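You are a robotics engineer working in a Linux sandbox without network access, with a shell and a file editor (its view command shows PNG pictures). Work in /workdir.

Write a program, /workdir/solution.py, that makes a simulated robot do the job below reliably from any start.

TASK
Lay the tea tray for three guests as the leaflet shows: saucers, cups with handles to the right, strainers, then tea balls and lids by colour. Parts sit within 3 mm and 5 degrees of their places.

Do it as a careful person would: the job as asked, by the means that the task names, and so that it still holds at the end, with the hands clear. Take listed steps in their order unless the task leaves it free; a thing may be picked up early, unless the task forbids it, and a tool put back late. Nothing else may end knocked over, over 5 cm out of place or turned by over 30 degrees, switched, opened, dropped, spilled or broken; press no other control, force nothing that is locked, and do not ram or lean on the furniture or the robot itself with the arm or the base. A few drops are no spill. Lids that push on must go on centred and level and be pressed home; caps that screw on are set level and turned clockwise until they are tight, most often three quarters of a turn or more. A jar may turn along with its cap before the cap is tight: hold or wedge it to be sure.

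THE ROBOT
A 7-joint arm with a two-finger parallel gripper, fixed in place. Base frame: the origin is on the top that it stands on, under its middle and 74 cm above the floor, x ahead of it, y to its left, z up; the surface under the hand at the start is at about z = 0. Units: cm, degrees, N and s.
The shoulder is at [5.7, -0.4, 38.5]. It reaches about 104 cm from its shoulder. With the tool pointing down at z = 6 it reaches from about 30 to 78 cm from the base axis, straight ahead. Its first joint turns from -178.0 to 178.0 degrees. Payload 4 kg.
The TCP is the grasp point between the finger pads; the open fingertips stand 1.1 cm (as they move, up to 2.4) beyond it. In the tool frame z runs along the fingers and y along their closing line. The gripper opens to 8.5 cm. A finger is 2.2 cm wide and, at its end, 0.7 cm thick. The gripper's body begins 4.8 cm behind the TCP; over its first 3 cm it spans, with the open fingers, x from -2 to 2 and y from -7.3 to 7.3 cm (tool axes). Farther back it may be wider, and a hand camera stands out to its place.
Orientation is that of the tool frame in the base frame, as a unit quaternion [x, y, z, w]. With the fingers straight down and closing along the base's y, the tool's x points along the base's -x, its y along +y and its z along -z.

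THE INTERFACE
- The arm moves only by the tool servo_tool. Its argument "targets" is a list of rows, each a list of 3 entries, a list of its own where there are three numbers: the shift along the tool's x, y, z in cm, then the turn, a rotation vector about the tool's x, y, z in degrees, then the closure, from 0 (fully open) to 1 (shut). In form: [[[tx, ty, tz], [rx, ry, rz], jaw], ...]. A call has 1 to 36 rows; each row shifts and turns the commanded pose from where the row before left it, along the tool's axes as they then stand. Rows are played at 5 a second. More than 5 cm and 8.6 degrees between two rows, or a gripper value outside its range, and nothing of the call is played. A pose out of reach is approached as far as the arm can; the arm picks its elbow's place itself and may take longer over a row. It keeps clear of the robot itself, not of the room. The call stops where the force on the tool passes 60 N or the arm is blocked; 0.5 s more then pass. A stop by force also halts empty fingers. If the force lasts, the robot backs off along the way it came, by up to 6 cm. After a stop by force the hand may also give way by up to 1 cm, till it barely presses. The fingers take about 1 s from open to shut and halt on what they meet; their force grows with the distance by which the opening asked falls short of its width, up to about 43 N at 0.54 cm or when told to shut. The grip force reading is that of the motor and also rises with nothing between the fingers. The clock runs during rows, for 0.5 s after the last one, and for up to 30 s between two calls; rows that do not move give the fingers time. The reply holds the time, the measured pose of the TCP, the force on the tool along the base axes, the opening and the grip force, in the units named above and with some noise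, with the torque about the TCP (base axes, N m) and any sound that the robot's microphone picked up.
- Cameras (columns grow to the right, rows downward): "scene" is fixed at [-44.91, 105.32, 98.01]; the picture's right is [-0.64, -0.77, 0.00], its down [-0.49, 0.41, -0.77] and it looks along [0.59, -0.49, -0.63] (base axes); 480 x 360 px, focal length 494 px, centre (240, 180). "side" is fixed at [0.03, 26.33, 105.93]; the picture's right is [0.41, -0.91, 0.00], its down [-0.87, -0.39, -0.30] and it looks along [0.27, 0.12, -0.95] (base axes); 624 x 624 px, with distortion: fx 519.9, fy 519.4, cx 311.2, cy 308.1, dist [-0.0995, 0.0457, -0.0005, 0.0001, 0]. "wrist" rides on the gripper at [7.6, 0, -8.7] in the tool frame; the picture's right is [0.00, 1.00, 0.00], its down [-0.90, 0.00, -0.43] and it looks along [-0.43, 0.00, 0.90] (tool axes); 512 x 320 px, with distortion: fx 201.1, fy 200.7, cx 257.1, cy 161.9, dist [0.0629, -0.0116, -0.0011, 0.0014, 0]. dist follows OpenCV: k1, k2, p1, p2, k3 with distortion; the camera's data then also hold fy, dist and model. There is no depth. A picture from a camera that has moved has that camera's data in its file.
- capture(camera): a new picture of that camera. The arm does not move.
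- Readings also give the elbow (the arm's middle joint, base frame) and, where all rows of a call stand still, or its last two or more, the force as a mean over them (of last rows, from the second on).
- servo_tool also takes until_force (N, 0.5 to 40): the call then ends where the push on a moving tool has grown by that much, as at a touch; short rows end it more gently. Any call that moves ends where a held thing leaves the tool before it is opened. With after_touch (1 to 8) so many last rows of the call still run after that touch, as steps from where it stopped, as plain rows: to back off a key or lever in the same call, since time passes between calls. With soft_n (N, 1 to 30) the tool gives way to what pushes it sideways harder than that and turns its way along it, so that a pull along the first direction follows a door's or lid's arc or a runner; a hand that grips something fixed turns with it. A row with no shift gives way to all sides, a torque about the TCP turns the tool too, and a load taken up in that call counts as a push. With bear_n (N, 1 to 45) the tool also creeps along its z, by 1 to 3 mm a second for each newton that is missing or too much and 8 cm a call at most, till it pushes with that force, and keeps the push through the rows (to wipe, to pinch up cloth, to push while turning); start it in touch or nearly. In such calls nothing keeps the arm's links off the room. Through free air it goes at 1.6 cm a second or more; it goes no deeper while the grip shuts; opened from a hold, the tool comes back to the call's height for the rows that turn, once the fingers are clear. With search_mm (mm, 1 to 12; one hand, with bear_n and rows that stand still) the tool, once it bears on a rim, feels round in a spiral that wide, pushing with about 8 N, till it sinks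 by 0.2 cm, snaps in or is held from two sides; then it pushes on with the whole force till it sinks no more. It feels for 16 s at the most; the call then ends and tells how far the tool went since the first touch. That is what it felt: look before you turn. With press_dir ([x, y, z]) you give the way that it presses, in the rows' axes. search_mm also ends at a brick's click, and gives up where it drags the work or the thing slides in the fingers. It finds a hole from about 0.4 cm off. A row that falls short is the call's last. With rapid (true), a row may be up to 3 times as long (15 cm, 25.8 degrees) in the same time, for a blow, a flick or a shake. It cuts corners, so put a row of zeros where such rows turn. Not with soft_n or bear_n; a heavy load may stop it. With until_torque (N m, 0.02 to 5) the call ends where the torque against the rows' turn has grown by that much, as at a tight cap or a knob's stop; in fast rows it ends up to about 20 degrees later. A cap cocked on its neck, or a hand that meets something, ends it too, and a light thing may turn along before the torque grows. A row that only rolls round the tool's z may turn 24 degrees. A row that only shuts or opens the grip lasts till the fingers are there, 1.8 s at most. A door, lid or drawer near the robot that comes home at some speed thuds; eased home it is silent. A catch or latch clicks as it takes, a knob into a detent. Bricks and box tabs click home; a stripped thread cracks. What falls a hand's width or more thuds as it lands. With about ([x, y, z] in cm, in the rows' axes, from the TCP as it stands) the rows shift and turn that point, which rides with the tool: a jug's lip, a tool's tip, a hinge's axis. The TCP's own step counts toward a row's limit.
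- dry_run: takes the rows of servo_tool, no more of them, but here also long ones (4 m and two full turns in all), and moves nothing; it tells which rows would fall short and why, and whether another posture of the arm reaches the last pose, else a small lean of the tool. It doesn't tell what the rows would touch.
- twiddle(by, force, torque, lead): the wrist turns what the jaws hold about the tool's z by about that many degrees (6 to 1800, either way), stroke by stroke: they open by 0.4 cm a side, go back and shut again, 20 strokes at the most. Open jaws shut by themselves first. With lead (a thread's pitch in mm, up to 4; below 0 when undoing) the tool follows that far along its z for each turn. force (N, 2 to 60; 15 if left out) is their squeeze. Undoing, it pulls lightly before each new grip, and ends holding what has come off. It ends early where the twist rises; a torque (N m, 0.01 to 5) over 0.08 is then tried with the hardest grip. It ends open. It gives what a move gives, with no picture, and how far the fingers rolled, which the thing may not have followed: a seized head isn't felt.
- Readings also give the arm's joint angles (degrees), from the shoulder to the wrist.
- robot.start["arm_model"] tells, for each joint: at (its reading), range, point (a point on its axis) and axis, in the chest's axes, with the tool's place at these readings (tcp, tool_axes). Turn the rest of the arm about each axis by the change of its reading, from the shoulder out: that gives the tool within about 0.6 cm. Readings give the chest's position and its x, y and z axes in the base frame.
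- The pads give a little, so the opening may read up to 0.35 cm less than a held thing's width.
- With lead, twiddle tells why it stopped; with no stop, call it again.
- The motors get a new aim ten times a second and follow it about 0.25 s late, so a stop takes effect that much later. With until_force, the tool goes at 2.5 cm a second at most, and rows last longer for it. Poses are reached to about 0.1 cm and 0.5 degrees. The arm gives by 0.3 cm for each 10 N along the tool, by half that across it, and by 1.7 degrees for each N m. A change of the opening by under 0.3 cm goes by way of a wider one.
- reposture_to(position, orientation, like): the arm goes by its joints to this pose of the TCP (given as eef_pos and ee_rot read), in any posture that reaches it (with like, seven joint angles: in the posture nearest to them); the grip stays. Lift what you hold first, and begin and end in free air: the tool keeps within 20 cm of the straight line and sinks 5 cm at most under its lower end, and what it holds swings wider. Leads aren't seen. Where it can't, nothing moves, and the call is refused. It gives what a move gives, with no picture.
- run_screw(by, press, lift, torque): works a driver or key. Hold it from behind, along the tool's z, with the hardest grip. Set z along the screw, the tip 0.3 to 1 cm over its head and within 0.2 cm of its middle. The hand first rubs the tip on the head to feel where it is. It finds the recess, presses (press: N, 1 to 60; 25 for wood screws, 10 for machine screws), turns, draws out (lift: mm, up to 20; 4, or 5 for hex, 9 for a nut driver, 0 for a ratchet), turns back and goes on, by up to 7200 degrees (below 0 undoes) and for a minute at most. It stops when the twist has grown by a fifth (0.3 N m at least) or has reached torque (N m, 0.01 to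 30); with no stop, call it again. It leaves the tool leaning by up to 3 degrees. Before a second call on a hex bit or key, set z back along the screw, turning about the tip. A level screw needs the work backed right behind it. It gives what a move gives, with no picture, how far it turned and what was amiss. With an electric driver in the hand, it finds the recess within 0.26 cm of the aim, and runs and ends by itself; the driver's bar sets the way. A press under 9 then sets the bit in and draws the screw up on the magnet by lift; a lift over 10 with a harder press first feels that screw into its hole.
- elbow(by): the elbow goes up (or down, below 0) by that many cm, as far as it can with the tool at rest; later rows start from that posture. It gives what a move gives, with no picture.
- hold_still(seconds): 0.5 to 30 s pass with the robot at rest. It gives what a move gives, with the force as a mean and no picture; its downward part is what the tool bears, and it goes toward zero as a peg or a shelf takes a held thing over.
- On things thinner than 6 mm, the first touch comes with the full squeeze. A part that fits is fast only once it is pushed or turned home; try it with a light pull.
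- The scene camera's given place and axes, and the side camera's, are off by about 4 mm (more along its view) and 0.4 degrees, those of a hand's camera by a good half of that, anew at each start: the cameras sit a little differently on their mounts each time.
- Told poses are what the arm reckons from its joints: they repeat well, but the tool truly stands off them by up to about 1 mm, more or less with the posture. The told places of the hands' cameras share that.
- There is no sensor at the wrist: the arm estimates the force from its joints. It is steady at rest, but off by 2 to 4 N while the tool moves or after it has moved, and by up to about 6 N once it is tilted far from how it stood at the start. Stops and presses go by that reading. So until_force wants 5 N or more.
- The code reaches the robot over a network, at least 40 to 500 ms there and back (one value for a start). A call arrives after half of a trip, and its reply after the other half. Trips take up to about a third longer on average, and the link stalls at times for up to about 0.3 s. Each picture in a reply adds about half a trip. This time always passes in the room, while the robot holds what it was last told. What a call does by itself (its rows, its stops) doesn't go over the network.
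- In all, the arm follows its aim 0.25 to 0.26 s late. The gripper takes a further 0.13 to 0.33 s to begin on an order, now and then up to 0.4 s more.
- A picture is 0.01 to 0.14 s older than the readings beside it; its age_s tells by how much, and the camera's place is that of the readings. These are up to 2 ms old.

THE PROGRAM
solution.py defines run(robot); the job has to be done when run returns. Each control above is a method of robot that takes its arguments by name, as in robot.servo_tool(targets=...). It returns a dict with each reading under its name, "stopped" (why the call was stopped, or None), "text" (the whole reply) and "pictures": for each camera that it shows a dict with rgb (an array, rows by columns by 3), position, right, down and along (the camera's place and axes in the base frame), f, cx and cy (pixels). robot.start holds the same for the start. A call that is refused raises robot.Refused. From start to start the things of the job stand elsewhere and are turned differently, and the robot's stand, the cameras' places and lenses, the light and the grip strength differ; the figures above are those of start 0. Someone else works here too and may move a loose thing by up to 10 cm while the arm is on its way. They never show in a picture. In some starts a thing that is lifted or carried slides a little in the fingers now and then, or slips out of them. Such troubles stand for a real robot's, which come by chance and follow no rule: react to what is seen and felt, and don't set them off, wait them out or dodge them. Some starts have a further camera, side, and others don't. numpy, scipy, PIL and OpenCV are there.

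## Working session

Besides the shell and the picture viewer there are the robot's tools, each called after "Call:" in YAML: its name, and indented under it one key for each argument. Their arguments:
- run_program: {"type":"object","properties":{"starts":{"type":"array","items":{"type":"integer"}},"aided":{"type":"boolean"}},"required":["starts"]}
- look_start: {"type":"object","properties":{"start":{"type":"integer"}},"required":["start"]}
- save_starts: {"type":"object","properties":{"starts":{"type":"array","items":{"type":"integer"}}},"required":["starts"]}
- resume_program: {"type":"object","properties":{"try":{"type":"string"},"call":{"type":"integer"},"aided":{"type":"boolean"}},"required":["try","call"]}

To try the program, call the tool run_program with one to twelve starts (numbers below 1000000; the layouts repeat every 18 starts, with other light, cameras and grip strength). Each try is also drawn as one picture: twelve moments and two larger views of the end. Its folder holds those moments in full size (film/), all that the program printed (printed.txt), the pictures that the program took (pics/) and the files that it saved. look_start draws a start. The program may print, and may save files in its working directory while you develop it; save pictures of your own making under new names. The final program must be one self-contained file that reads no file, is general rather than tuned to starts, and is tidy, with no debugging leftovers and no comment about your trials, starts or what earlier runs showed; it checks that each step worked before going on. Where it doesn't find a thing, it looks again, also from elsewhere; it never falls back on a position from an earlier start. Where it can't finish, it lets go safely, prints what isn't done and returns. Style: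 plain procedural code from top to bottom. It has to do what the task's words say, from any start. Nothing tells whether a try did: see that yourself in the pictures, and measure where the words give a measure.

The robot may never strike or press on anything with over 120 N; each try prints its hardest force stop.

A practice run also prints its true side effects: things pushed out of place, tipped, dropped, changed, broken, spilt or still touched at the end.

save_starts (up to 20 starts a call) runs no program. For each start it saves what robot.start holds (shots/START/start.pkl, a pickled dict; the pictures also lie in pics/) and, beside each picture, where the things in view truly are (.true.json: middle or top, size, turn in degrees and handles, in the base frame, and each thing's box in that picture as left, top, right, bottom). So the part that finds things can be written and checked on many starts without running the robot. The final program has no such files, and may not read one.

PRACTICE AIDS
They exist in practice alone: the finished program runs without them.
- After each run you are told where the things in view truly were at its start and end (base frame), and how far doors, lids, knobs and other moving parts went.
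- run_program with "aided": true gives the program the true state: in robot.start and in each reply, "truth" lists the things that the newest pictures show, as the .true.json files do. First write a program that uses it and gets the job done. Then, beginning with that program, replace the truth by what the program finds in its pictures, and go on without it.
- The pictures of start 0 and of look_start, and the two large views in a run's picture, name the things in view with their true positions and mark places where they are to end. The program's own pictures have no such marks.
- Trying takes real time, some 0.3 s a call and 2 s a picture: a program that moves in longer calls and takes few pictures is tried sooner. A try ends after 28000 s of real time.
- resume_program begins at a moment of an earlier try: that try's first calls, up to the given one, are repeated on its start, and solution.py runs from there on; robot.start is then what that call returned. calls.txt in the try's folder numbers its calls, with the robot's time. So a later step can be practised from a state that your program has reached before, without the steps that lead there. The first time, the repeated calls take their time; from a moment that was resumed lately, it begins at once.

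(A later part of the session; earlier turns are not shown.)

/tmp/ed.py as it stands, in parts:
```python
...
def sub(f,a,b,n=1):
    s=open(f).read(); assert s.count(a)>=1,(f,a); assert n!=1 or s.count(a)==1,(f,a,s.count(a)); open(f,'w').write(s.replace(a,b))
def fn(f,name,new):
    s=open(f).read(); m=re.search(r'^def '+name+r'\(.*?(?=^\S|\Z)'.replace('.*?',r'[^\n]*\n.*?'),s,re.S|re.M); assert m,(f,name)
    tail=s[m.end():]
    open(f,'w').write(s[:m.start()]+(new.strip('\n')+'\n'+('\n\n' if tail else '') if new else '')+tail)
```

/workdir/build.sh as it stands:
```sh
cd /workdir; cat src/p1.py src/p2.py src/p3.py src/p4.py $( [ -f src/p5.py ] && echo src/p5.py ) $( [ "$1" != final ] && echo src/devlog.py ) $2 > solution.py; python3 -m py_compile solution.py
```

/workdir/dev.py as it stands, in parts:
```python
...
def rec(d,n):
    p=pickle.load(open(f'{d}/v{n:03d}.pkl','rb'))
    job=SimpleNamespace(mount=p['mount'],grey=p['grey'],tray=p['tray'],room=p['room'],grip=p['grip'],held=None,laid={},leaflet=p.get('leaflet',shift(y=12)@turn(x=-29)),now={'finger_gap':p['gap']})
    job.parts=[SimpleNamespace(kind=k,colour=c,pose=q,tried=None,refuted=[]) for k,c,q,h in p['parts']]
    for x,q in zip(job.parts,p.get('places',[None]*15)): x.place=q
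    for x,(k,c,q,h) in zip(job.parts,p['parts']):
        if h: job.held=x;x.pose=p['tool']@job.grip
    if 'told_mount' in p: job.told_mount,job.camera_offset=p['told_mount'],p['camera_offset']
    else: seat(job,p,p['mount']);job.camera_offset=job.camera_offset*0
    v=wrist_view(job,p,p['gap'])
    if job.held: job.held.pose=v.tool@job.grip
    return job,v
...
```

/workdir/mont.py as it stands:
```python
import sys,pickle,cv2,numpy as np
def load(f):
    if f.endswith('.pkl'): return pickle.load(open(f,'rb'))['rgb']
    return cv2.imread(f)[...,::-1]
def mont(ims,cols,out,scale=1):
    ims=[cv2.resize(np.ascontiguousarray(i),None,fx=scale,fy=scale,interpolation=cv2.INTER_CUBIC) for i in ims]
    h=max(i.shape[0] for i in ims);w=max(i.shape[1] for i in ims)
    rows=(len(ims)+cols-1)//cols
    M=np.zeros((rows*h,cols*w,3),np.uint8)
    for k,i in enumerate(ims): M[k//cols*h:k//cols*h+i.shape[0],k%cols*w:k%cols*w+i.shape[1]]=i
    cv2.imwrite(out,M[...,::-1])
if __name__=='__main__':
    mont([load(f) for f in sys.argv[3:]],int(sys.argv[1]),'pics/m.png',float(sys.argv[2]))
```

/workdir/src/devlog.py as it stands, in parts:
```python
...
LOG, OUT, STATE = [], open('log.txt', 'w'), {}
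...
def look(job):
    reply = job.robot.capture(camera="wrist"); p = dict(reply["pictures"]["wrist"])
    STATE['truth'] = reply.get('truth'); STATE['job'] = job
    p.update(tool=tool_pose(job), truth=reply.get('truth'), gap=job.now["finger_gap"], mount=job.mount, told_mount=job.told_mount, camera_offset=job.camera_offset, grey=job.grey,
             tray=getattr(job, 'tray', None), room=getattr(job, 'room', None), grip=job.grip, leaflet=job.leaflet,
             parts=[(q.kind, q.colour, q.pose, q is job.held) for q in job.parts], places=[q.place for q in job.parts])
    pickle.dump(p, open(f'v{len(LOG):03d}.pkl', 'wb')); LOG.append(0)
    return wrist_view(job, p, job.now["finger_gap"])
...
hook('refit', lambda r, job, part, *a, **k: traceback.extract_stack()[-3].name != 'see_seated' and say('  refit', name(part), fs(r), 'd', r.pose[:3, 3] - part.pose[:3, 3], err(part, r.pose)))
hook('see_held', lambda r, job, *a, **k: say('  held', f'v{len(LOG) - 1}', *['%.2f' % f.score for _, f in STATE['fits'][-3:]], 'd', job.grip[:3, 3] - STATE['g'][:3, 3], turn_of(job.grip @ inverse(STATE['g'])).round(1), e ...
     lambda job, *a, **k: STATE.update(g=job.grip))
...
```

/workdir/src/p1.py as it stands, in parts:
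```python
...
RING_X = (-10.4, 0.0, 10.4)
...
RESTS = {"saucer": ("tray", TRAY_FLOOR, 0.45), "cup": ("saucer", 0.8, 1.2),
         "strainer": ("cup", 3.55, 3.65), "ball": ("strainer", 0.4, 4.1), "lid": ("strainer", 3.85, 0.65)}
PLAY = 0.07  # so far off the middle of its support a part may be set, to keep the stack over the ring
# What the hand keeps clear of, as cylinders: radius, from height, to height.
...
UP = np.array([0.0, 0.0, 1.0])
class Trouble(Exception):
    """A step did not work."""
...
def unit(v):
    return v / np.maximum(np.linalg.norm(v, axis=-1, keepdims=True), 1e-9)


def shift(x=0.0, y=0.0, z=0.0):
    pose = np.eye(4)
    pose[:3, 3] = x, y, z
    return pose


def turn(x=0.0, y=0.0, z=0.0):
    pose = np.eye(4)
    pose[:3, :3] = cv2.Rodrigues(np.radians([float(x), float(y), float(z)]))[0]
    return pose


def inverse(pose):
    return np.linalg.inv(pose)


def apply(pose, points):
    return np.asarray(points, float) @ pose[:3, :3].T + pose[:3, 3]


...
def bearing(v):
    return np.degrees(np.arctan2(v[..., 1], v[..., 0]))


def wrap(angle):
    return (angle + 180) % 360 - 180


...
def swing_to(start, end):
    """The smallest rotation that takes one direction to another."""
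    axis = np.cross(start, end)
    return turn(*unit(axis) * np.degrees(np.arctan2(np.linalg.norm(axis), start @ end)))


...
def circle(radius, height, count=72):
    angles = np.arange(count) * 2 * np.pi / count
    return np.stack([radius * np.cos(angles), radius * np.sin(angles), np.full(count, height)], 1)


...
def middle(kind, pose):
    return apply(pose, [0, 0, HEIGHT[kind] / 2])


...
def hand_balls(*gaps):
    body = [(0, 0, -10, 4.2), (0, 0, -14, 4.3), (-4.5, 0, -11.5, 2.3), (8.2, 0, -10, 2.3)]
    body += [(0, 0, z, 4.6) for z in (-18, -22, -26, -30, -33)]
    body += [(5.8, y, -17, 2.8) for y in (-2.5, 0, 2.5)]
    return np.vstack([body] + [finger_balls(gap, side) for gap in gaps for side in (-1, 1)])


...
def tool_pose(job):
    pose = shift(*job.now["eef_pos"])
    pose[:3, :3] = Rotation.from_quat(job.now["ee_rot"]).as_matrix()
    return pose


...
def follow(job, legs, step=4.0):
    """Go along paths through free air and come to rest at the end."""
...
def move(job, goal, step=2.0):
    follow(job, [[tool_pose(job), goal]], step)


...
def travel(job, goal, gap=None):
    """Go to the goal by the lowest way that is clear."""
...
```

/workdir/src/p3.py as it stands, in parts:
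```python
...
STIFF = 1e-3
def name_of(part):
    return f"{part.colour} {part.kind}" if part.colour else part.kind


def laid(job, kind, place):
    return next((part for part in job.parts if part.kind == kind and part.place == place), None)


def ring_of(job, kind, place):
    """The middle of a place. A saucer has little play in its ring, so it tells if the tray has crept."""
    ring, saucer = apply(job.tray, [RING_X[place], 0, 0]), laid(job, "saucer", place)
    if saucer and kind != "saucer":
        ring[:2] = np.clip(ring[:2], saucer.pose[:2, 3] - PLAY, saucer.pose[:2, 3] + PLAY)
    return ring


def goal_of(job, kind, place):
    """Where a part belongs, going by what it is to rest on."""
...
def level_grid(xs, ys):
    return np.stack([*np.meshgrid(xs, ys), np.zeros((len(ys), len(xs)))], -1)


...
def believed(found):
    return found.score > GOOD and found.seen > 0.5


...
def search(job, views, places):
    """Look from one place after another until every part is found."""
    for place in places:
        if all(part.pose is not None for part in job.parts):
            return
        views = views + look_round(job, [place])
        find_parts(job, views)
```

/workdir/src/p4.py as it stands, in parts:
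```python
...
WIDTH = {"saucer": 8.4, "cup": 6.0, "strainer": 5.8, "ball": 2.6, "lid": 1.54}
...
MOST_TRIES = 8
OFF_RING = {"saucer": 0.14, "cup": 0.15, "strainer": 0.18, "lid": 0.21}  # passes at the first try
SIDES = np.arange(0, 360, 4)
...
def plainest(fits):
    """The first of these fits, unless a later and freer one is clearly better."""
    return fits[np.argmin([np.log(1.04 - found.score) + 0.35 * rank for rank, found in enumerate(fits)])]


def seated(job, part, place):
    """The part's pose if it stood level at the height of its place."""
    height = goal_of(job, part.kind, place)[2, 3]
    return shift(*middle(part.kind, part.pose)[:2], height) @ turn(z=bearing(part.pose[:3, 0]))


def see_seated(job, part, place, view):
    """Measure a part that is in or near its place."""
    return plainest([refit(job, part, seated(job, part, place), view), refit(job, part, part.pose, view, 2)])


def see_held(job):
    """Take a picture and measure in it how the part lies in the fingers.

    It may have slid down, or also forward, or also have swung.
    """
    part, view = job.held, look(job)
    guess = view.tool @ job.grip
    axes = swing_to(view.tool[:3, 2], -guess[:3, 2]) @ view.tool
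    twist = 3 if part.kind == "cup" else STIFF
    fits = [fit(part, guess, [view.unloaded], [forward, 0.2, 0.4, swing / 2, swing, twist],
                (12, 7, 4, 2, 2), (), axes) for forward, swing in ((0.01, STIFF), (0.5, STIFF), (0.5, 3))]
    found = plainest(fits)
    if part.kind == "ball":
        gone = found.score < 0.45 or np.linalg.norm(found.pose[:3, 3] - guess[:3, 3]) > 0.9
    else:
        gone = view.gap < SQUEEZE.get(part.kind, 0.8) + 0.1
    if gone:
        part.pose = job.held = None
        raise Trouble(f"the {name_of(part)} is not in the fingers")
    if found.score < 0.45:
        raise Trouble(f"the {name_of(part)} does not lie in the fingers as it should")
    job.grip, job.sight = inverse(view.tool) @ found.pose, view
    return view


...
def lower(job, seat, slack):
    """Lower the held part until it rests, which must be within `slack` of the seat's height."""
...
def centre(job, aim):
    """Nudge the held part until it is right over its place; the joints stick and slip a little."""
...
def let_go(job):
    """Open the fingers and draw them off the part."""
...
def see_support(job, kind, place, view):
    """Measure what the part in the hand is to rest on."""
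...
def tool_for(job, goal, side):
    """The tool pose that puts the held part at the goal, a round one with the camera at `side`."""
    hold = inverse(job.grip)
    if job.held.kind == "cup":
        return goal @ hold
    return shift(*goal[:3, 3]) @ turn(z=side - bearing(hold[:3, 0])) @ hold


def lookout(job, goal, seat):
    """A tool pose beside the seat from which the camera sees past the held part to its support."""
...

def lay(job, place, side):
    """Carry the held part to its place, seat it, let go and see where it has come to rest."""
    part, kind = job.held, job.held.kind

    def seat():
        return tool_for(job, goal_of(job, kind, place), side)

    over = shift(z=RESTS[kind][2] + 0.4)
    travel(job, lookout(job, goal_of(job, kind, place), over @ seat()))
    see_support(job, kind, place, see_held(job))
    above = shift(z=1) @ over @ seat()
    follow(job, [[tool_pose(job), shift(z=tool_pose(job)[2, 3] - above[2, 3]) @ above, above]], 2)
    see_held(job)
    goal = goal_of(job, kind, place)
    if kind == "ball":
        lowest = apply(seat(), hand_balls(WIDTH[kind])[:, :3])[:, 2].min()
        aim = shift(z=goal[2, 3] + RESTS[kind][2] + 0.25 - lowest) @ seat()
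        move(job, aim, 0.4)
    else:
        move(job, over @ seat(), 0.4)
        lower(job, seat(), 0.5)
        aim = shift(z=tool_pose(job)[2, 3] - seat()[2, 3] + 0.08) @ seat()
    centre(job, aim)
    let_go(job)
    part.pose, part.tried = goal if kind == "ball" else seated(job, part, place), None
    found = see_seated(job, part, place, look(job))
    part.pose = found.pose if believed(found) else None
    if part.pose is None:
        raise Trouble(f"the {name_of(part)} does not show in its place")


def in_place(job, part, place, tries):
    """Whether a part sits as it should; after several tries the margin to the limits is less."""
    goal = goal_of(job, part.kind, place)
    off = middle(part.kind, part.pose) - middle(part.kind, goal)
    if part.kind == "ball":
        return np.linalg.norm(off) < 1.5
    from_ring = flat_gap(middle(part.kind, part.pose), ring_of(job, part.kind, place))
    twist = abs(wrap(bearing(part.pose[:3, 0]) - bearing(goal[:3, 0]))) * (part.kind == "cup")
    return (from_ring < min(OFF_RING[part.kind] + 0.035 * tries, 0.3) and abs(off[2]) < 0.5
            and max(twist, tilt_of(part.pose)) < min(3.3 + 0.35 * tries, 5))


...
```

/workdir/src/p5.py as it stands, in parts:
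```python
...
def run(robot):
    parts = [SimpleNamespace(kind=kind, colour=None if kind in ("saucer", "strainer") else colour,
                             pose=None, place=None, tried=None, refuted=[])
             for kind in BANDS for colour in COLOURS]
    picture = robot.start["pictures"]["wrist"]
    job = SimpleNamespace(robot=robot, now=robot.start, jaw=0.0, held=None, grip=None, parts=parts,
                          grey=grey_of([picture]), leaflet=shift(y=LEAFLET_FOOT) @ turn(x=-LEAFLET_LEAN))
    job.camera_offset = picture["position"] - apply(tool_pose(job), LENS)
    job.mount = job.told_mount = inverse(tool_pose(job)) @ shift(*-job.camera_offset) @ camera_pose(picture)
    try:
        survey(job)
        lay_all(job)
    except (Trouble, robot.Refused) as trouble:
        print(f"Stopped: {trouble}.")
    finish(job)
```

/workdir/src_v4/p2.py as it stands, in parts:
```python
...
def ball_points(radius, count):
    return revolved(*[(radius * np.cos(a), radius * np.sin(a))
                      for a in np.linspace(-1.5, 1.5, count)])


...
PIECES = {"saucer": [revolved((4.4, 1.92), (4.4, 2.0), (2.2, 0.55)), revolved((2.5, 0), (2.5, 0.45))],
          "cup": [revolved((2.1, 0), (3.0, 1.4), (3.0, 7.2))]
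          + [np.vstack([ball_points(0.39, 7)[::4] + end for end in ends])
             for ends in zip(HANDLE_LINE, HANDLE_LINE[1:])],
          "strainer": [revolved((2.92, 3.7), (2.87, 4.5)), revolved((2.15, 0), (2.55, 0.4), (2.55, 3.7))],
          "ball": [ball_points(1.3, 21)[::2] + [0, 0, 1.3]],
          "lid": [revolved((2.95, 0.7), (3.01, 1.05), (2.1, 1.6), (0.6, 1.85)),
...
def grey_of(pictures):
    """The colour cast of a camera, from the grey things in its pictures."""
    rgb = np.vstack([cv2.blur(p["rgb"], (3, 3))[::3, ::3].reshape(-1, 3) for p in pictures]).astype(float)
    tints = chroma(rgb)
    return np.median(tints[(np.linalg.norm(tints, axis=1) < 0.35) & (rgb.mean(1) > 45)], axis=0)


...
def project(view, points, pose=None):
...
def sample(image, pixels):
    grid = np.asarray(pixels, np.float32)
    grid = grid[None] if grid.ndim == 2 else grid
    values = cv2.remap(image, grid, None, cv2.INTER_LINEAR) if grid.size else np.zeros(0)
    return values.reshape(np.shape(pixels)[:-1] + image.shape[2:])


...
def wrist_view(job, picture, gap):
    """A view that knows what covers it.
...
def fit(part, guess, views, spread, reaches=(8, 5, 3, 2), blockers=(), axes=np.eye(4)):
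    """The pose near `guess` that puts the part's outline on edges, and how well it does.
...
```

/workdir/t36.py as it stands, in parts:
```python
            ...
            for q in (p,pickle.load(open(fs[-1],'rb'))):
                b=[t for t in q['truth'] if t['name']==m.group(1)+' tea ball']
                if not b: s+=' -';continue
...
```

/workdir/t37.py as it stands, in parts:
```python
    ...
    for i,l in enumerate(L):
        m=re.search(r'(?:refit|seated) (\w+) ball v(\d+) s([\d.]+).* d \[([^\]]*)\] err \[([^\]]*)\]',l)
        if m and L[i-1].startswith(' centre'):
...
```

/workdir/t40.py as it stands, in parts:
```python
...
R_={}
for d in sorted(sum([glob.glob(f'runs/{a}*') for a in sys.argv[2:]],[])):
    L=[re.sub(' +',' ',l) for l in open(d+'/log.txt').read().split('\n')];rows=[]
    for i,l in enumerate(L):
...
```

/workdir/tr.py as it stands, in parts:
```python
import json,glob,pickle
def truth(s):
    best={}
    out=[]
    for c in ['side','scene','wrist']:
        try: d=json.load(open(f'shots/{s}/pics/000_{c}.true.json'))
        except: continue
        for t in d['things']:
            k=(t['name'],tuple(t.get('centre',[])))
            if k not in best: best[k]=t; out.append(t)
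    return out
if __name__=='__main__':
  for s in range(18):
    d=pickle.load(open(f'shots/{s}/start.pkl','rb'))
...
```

```bash
cd /workdir && cat > t41.py <<'E'
from dev import *
import re,dev
recs=[]
for d in sorted(sum([glob.glob(f'runs/{a}*') for a in sys.argv[1:]],[])):
    L=[re.sub(' +',' ',l) for l in open(d+'/log.txt').read().split('\n')]
    es=[np.array(re.search(r'err \[([^\]]*)\]',l).group(1).split(),float) for l in L if re.match(' (refit|seated) (\w+ )?(saucer|strainer|lid)',l) and l.endswith('0.0/0')]
    mean=np.median(es,0)*[1,1,0]
    for l in L:
        m=re.match(r' held v(\d+).* gap 2\.[3-7]',l)
        if m:
            n=int(m.group(1));job,v=rec(d,n);p=pickle.load(open(f'{d}/v{n:03d}.pkl','rb'))
            t=[t for t in p['truth'] if t['name']==job.held.colour+' tea ball']
            if t: recs.append((d,job,v,np.array(t[0]['centre'])+mean))
for r in (1.3,1.28,1.26):
    PIECES['ball']=[ball_points(r,21)[::2]+[0,0,1.3]]
    for fw in (0.01,0.1,0.5):
        E=[]
        for d,job,v,c in recs:
            guess=v.tool@job.grip;axes=swing_to(v.tool[:3,2],-guess[:3,2])@v.tool
            f=fit(job.held,guess,[v.unloaded],[fw,.2,.4,STIFF,STIFF,STIFF],(12,7,4,2,2),(),axes)
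            E.append(np.r_[turn(z=-bearing(v.tool[:3,0]))[:3,:3]@(middle('ball',f.pose)-c),f.score])
        print(r,fw,len(E),np.round(np.mean(E,0)*100),np.round(np.std(E,0)*100,1))
E
python3 t41.py 030 031 2>&1 | grep -v Warn
```

```text
  es=[np.array(re.search(r'err \[([^\]]*)\]',l).group(1).split(),float) for l in L if re.match(' (refit|seated) (\w+ )?(saucer|strainer|lid)',l) and l.endswith('0.0/0')]
1.3 0.01 99 [-7. -2.  1. 91.] [ 7.7  3.6 10.6  6.2]
1.3 0.1 99 [-9. -2. -1. 92.] [6.3 3.7 8.4 5.6]
1.3 0.5 99 [-10.  -2.  -3.  92.] [7.  3.7 9.9 5. ]
1.28 0.01 99 [-7. -2.  2. 91.] [7.7 3.7 9.9 6.2]
1.28 0.1 99 [-4. -2.  6. 92.] [6.5 3.7 7.8 5.6]
1.28 0.5 99 [-0. -2. 11. 92.] [6.2 3.6 7.4 5.3]
1.26 0.01 99 [-7. -2.  4. 87.] [7.7 3.7 9.5 7.3]
1.26 0.1 99 [ 1. -2. 13. 90.] [7.1 3.7 8.7 6.5]
1.26 0.5 99 [ 9. -2. 25. 92.] [6.2 3.6 7.1 5.4]
```

```bash
cd /workdir && cat > t42.py <<'E'
from dev import *
import re
A=[]
for d in sorted(sum([glob.glob(f'runs/{a}*') for a in sys.argv[1:]],[])):
    L=[re.sub(' +',' ',l) for l in open(d+'/log.txt').read().split('\n')]
    es=[np.array(re.search(r'err \[([^\]]*)\]',l).group(1).split(),float) for i,l in enumerate(L) if re.match(r' (refit|seated) (\w+ )?(saucer|strainer|lid)',l) and not L[i-1].startswith('HOVER') and 'err' in l]
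    mean=np.median(es,0)
    p=pickle.load(open(f'{d}/v010.pkl','rb'));t=[t for t in p['truth'] if 'tray' in t['name']][0]
    e=p['tray'][:2,3]-t['centre'][:2]
    A.append(np.r_[e-mean[:2],wrap(bearing(p['tray'][:3,0])-t['yaw'])]);print(d[5:],'tray',e,'parts',mean,'diff',A[-1],t['size'] if 'size' in t else '')
print(np.mean(A,0),np.std(A,0))
E
python3 t42.py 027 030 031
```

```text
027_start1 tray [-0.26  0.13] parts [-0.08  0.05  0.11] diff [-0.18  0.08  0.14] [32.5, 11.5, 3.0]
027_start14 tray [-0.27 -0.01] parts [-0.07 -0.05  0.01] diff [-0.2   0.04 -0.06] [32.5, 11.5, 3.0]
027_start5 tray [-0.19  0.12] parts [-0.01  0.03  0.04] diff [-0.18  0.09  0.24] [32.5, 11.5, 3.0]
027_start9 tray [-0.2   0.12] parts [-0.06  0.07  0.03] diff [-0.15  0.05  0.14] [32.5, 11.5, 3.0]
030_start0 tray [-0.22  0.09] parts [-0.04  0.07  0.12] diff [-0.18  0.02  0.1 ] [32.5, 11.5, 3.0]
030_start4 tray [-0.21 -0.03] parts [-0.09 -0.05  0.07] diff [-0.12  0.02  0.5 ] [32.5, 11.5, 3.0]
030_start6 tray [-0.23 -0.03] parts [-0.04 -0.08  0.1 ] diff [-0.19  0.05 -0.07] [32.5, 11.5, 3.0]
030_start8 tray [-0.12  0.15] parts [-0.06  0.02  0.1 ] diff [-0.06  0.13  0.12] [32.5, 11.5, 3.0]
031_start10 tray [-0.26  0.03] parts [-0.06  0.    0.08] diff [-0.2   0.03  0.07] [32.5, 11.5, 3.0]
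031_start11 tray [-0.18  0.16] parts [-0.01  0.1   0.08] diff [-0.17  0.06  0.14] [32.5, 11.5, 3.0]
031_start12 tray [-0.1   0.04] parts [0.08 0.03 0.09] diff [-0.17  0.01  0.08] [32.5, 11.5, 3.0]
031_start13 tray [-0.2   0.07] parts [-0.03  0.03  0.07] diff [-0.17  0.05  0.18] [32.5, 11.5, 3.0]
031_start15 tray [-0.23  0.05] parts [-0.03  0.01  0.07] diff [-0.2   0.03  0.06] [32.5, 11.5, 3.0]
031_start16 tray [-0.27  0.01] parts [-0.06 -0.06  0.04] diff [-0.21  0.07  0.01] [32.5, 11.5, 3.0]
031_start17 tray [-0.24  0.09] parts [-0.06  0.04  0.04] diff [-0.18  0.05  0.16] [32.5, 11.5, 3.0]
[-0.17  0.05  0.12] [0.04 0.03 0.13]
```

```bash
cd /workdir && cat > t43.py <<'E'
from dev import *
# rectified top views of the tray at the heights of the rim and of the rings
out=[]
for d,n in (('runs/031_start12',1),('runs/031_start12',2),('runs/031_start15',1)):
    job,v=rec(d,9);tray=job.tray;mount=job.mount
    p=pickle.load(open(f'{d}/v{n:03d}.pkl','rb'));job.held=None;v=wrist_view(job,p,8.5)
    k=38;g=level_grid(np.arange(-17.5,17.5,1/k),-np.arange(-7,7,1/k))
    for h in ([1.0,3.0] if n==1 and d.endswith('12') else [1.0]):
        im=np.clip(sample(v.rgb,project(v,apply(tray,g+[0,0,h])))*1.5,0,255).astype(np.uint8)
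        def px(x,y): return int((x+17.5)*k),int((7-y)*k)
        if h>2: cv2.rectangle(im,px(-16.25,5.75),px(16.25,-5.75),(0,255,255),1)
        else:
            for x in RING_X:
                for r in (2.525,3.075): cv2.circle(im,px(x,0),int(r*k),(0,255,255),1)
        out.append(im)
cv2.imwrite('pics/m.png',np.vstack(out[:3])[...,::-1])
E
python3 t43.py; grep -l . start0/pics/*.json | head -3; python3 - <<'E'
import json,glob
for f in glob.glob('/workdir/shots/0/pics/*wrist*.true.json')+glob.glob('/workdir/shots/0/pics/*side*.true.json'):
    j=json.load(open(f)); 
    L=j if isinstance(j,list) else j.get('things',j)
    print(f,[t for t in L if 'tray' in str(t)[:40]])
E
```

```text
start0/pics/000_scene.json
start0/pics/000_side.json
start0/pics/000_wrist.json
/workdir/shots/0/pics/000_wrist.true.json [{'name': 'bamboo tea tray', 'centre': [37.8, 40.0, 2.4], 'size': [32.5, 11.5, 3.0], 'yaw': -90.0, 'tilt': 0, 'foot_top_z': [0.9, 3.9], 'box': [332, 75, 529, 143]}]
/workdir/shots/0/pics/000_side.true.json [{'name': 'bamboo tea tray', 'centre': [37.8, 40.0, 2.4], 'size': [32.5, 11.5, 3.0], 'yaw': -90.0, 'tilt': 0, 'foot_top_z': [0.9, 3.9], 'box': [245, 221, 406, 328]}]
```

View /workdir/pics/m.png

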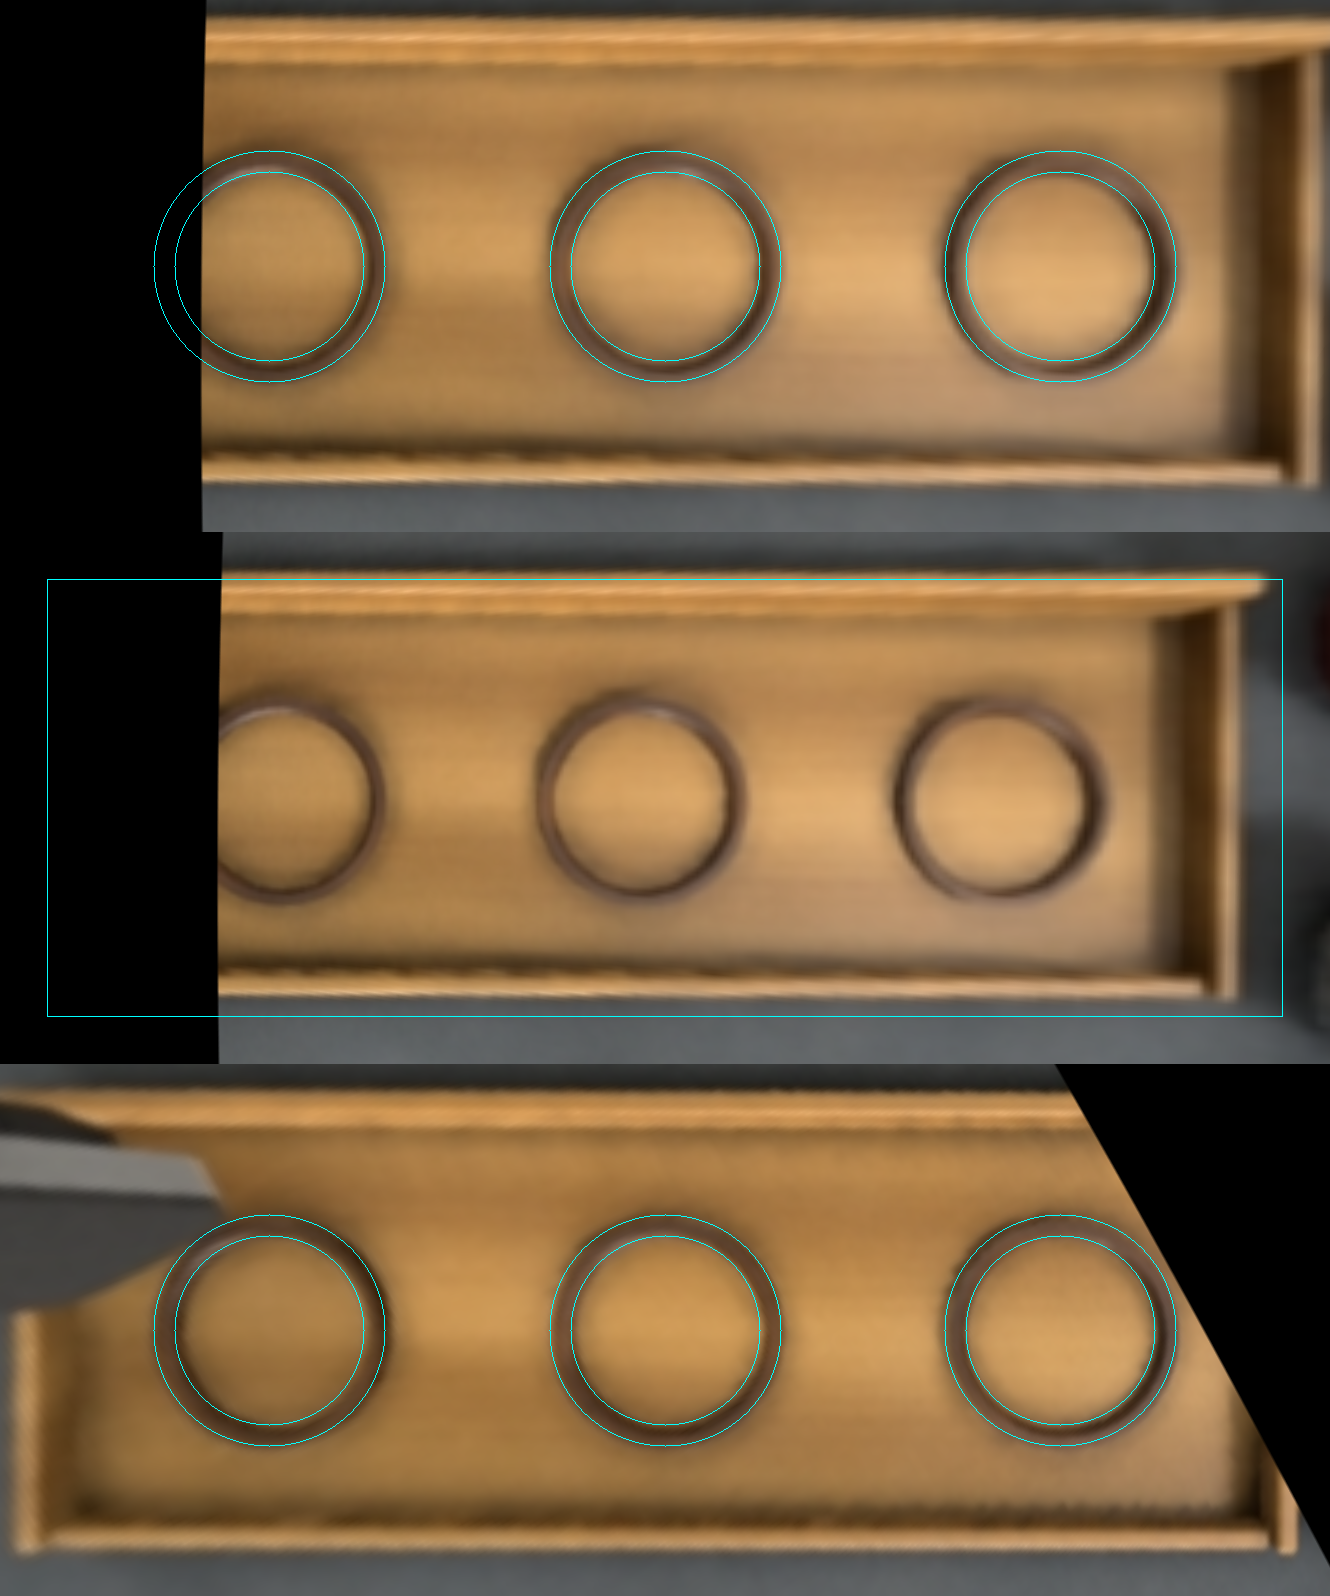

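```bash
cd /workdir && cat > /tmp/e2.py <<'E'
exec(open('/tmp/ed.py').read())
fn('src/p3.py','ring_of','''def ring_of(job, place):
    return apply(job.tray, [RING_X[place], 0, 0])
''')
fn('src/p3.py','goal_of','''def goal_of(job, kind, place, drift=0.0):
    """Where to set a part so that it ends over the ring, as far as its support allows."""
    below, height, _ = RESTS[kind]
    base = ring_of(job, place)
    if below != "tray":
        support = laid(job, below, place)
        base = (support.pose if support else goal_of(job, below, place))[:3, 3]
    aside = limited((ring_of(job, place) - drift - base) * [1, 1, 0], 3 * PLAY if kind == "ball" else PLAY)
    return shift(*base + aside + height * UP) @ turn(z=bearing(job.tray[:3, 0]))
''')
sub('src/p1.py','''PLAY = 0.07  # so far off the middle of its support a part may be set, to keep the stack over the ring''','''PLAY = 0.1  # so far off the middle of its support a part still goes in''')
sub('src/p1.py','''def shift(x=0.0''','''def limited(v, most):
    return unit(v) * min(np.linalg.norm(v), most)


def shift(x=0.0''')
sub('src/p2.py','ball_points(1.3, 21)','ball_points(1.28, 21)')
sub('src/p4.py','''    It may have slid down, or also forward, or also have swung.
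    """''','''    It may have slid down, or also forward, or also have swung. A ball rolls either way.
    """''')
sub('src/p4.py','''    fits = [fit(part, guess, [view.unloaded], [forward, 0.2, 0.4, swing / 2, swing, twist],
                (12, 7, 4, 2, 2), (), axes) for forward, swing in ((0.01, STIFF), (0.5, STIFF), (0.5, 3))]
    found = plainest(fits)
''','''    freedoms = [(0.5, STIFF)] if part.kind == "ball" else [(0.01, STIFF), (0.5, STIFF), (0.5, 3)]
    found = plainest([fit(part, guess, [view.unloaded], [forward, 0.2, 0.4, swing / 2, swing, twist],
                          (12, 7, 4, 2, 2), (), axes) for forward, swing in freedoms])
''')
fn('src/p4.py','lay','''def lay(job, place, side):
    """Carry the held part to its place, seat it, let go and see where it has come to rest.

    How far it drifts from the hand as it is let go is allowed for with the next one of its kind.
    """
    part, kind = job.held, job.held.kind
    over, goal = shift(z=RESTS[kind][2] + 0.4), goal_of(job, kind, place)
    heading = turn(z=bearing(tool_for(job, goal, side)[:3, 0]))
    travel(job, lookout(job, goal, over @ tool_for(job, goal, side)))
    see_support(job, kind, place, see_held(job))
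    goal = goal_of(job, kind, place, apply(heading, job.drift[kind]))
    above = shift(z=1) @ over @ tool_for(job, goal, side)
    follow(job, [[tool_pose(job), shift(z=tool_pose(job)[2, 3] - above[2, 3]) @ above, above]], 2)
    see_held(job)
    seat = tool_for(job, goal, side)
    if kind == "ball":
        lowest = apply(seat, hand_balls(WIDTH[kind])[:, :3])[:, 2].min()
        aim = shift(z=goal[2, 3] + RESTS[kind][2] + 0.25 - lowest) @ seat
        move(job, aim, 0.4)
    else:
        move(job, over @ seat, 0.4)
        lower(job, seat, 0.5)
        aim = shift(z=tool_pose(job)[2, 3] - seat[2, 3] + 0.08) @ seat
    centre(job, aim)
    let_go(job)
    part.pose, part.tried = seated(job, part, place), None
    released, found = part.pose, see_seated(job, part, place, look(job))
    part.pose = found.pose if believed(found) else None
    if part.pose is None:
        raise Trouble(f"the {name_of(part)} does not show in its place")
    drift = apply(inverse(heading), middle(kind, part.pose) - middle(kind, released)) * [1, 1, 0]
    job.drift[kind] = (job.drift[kind] + limited(drift, 2 * PLAY)) / 2
''')
sub('src/p4.py','ring_of(job, part.kind, place))','ring_of(job, place))')
sub('src/p4.py','''{"saucer": 0.14, "cup": 0.15, "strainer": 0.18, "lid": 0.21}''','''{"saucer": 0.13, "cup": 0.13, "strainer": 0.14, "lid": 0.15}''')
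sub('src/p4.py','''0.035 * tries, 0.3)''','''0.02 * tries, 0.3)''')
sub('src/p5.py','''                          grey=grey_of([picture]), leaflet''','''                          drift={kind: np.zeros(3) for kind in RESTS},
                          grey=grey_of([picture]), leaflet''')
sub('src/devlog.py',"for _, f in STATE['fits'][-3:]]","for _, f in STATE['fits'][-3 if job.held.kind != 'ball' else -1:]]")
E
python3 /tmp/e2.py && sh build.sh dev; cat resume.py; sed -n '/^def in_place/,$p' src/p4.py
```

```text
# usage: resume.py RUN_startS N [extra.py]: builds solution.py with the state of picture N, prints the call number
import sys,pickle,base64,os,numpy as np
d,n='runs/'+sys.argv[1],int(sys.argv[2])
p=pickle.load(open(f'{d}/v{n:03d}.pkl','rb'))
L=lambda a: None if a is None else np.asarray(a).tolist()
st={k:L(p[k]) for k in ('mount','told_mount','camera_offset','grey','tray','room','grip','leaflet') if k in p}
st['parts']=[(k,c,L(q),h,pl) for (k,c,q,h),pl in zip(p['parts'],p['places'])]
calls=[l.split()[0] for l in open(d+'/calls.txt') if 'capture' in l]
src='''
ST=%r
def restore(job):
    job.now=job.robot.hold_still(seconds=0.5)
    for k,v in ST.items():
        if k!='parts': setattr(job,k,None if v is None else np.array(v))
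    job.jaw=closure(job.now['finger_gap'])
    for part,(k,c,q,h,pl) in zip(job.parts,ST['parts']):
        part.pose,part.place=None if q is None else np.array(q),pl
        if h: job.held,job.jaw=part,closure(SQUEEZE.get(k,0))
    STATE['job']=job
def survey(job):
    restore(job)
    if 'experiment' in globals(): experiment(job)
_run2=run
def run(robot):
    robot.start.update(eef_pos=[0,0,0],ee_rot=[0,0,0,1]);_run2(robot)
'''%st
open('/tmp/res.py','w').write(src+(open(sys.argv[3]).read() if len(sys.argv)>3 else ''))
os.system('sh build.sh dev /tmp/res.py');print('call',calls[n])
def in_place(job, part, place, tries):
    """Whether a part sits as it should; after several tries the margin to the limits is less."""
    goal = goal_of(job, part.kind, place)
    off = middle(part.kind, part.pose) - middle(part.kind, goal)
    if part.kind == "ball":
        return np.linalg.norm(off) < 1.5
    from_ring = flat_gap(middle(part.kind, part.pose), ring_of(job, place))
    twist = abs(wrap(bearing(part.pose[:3, 0]) - bearing(goal[:3, 0]))) * (part.kind == "cup")
    return (from_ring < min(OFF_RING[part.kind] + 0.02 * tries, 0.3) and abs(off[2]) < 0.5
            and max(twist, tilt_of(part.pose)) < min(3.3 + 0.35 * tries, 5))


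def accept(job, part, place, tries):
    """Count a part as laid if it sits as it should."""
    if in_place(job, part, place, tries):
        part.pose, part.place = seated(job, part, place), place
    return part.place is not None
```

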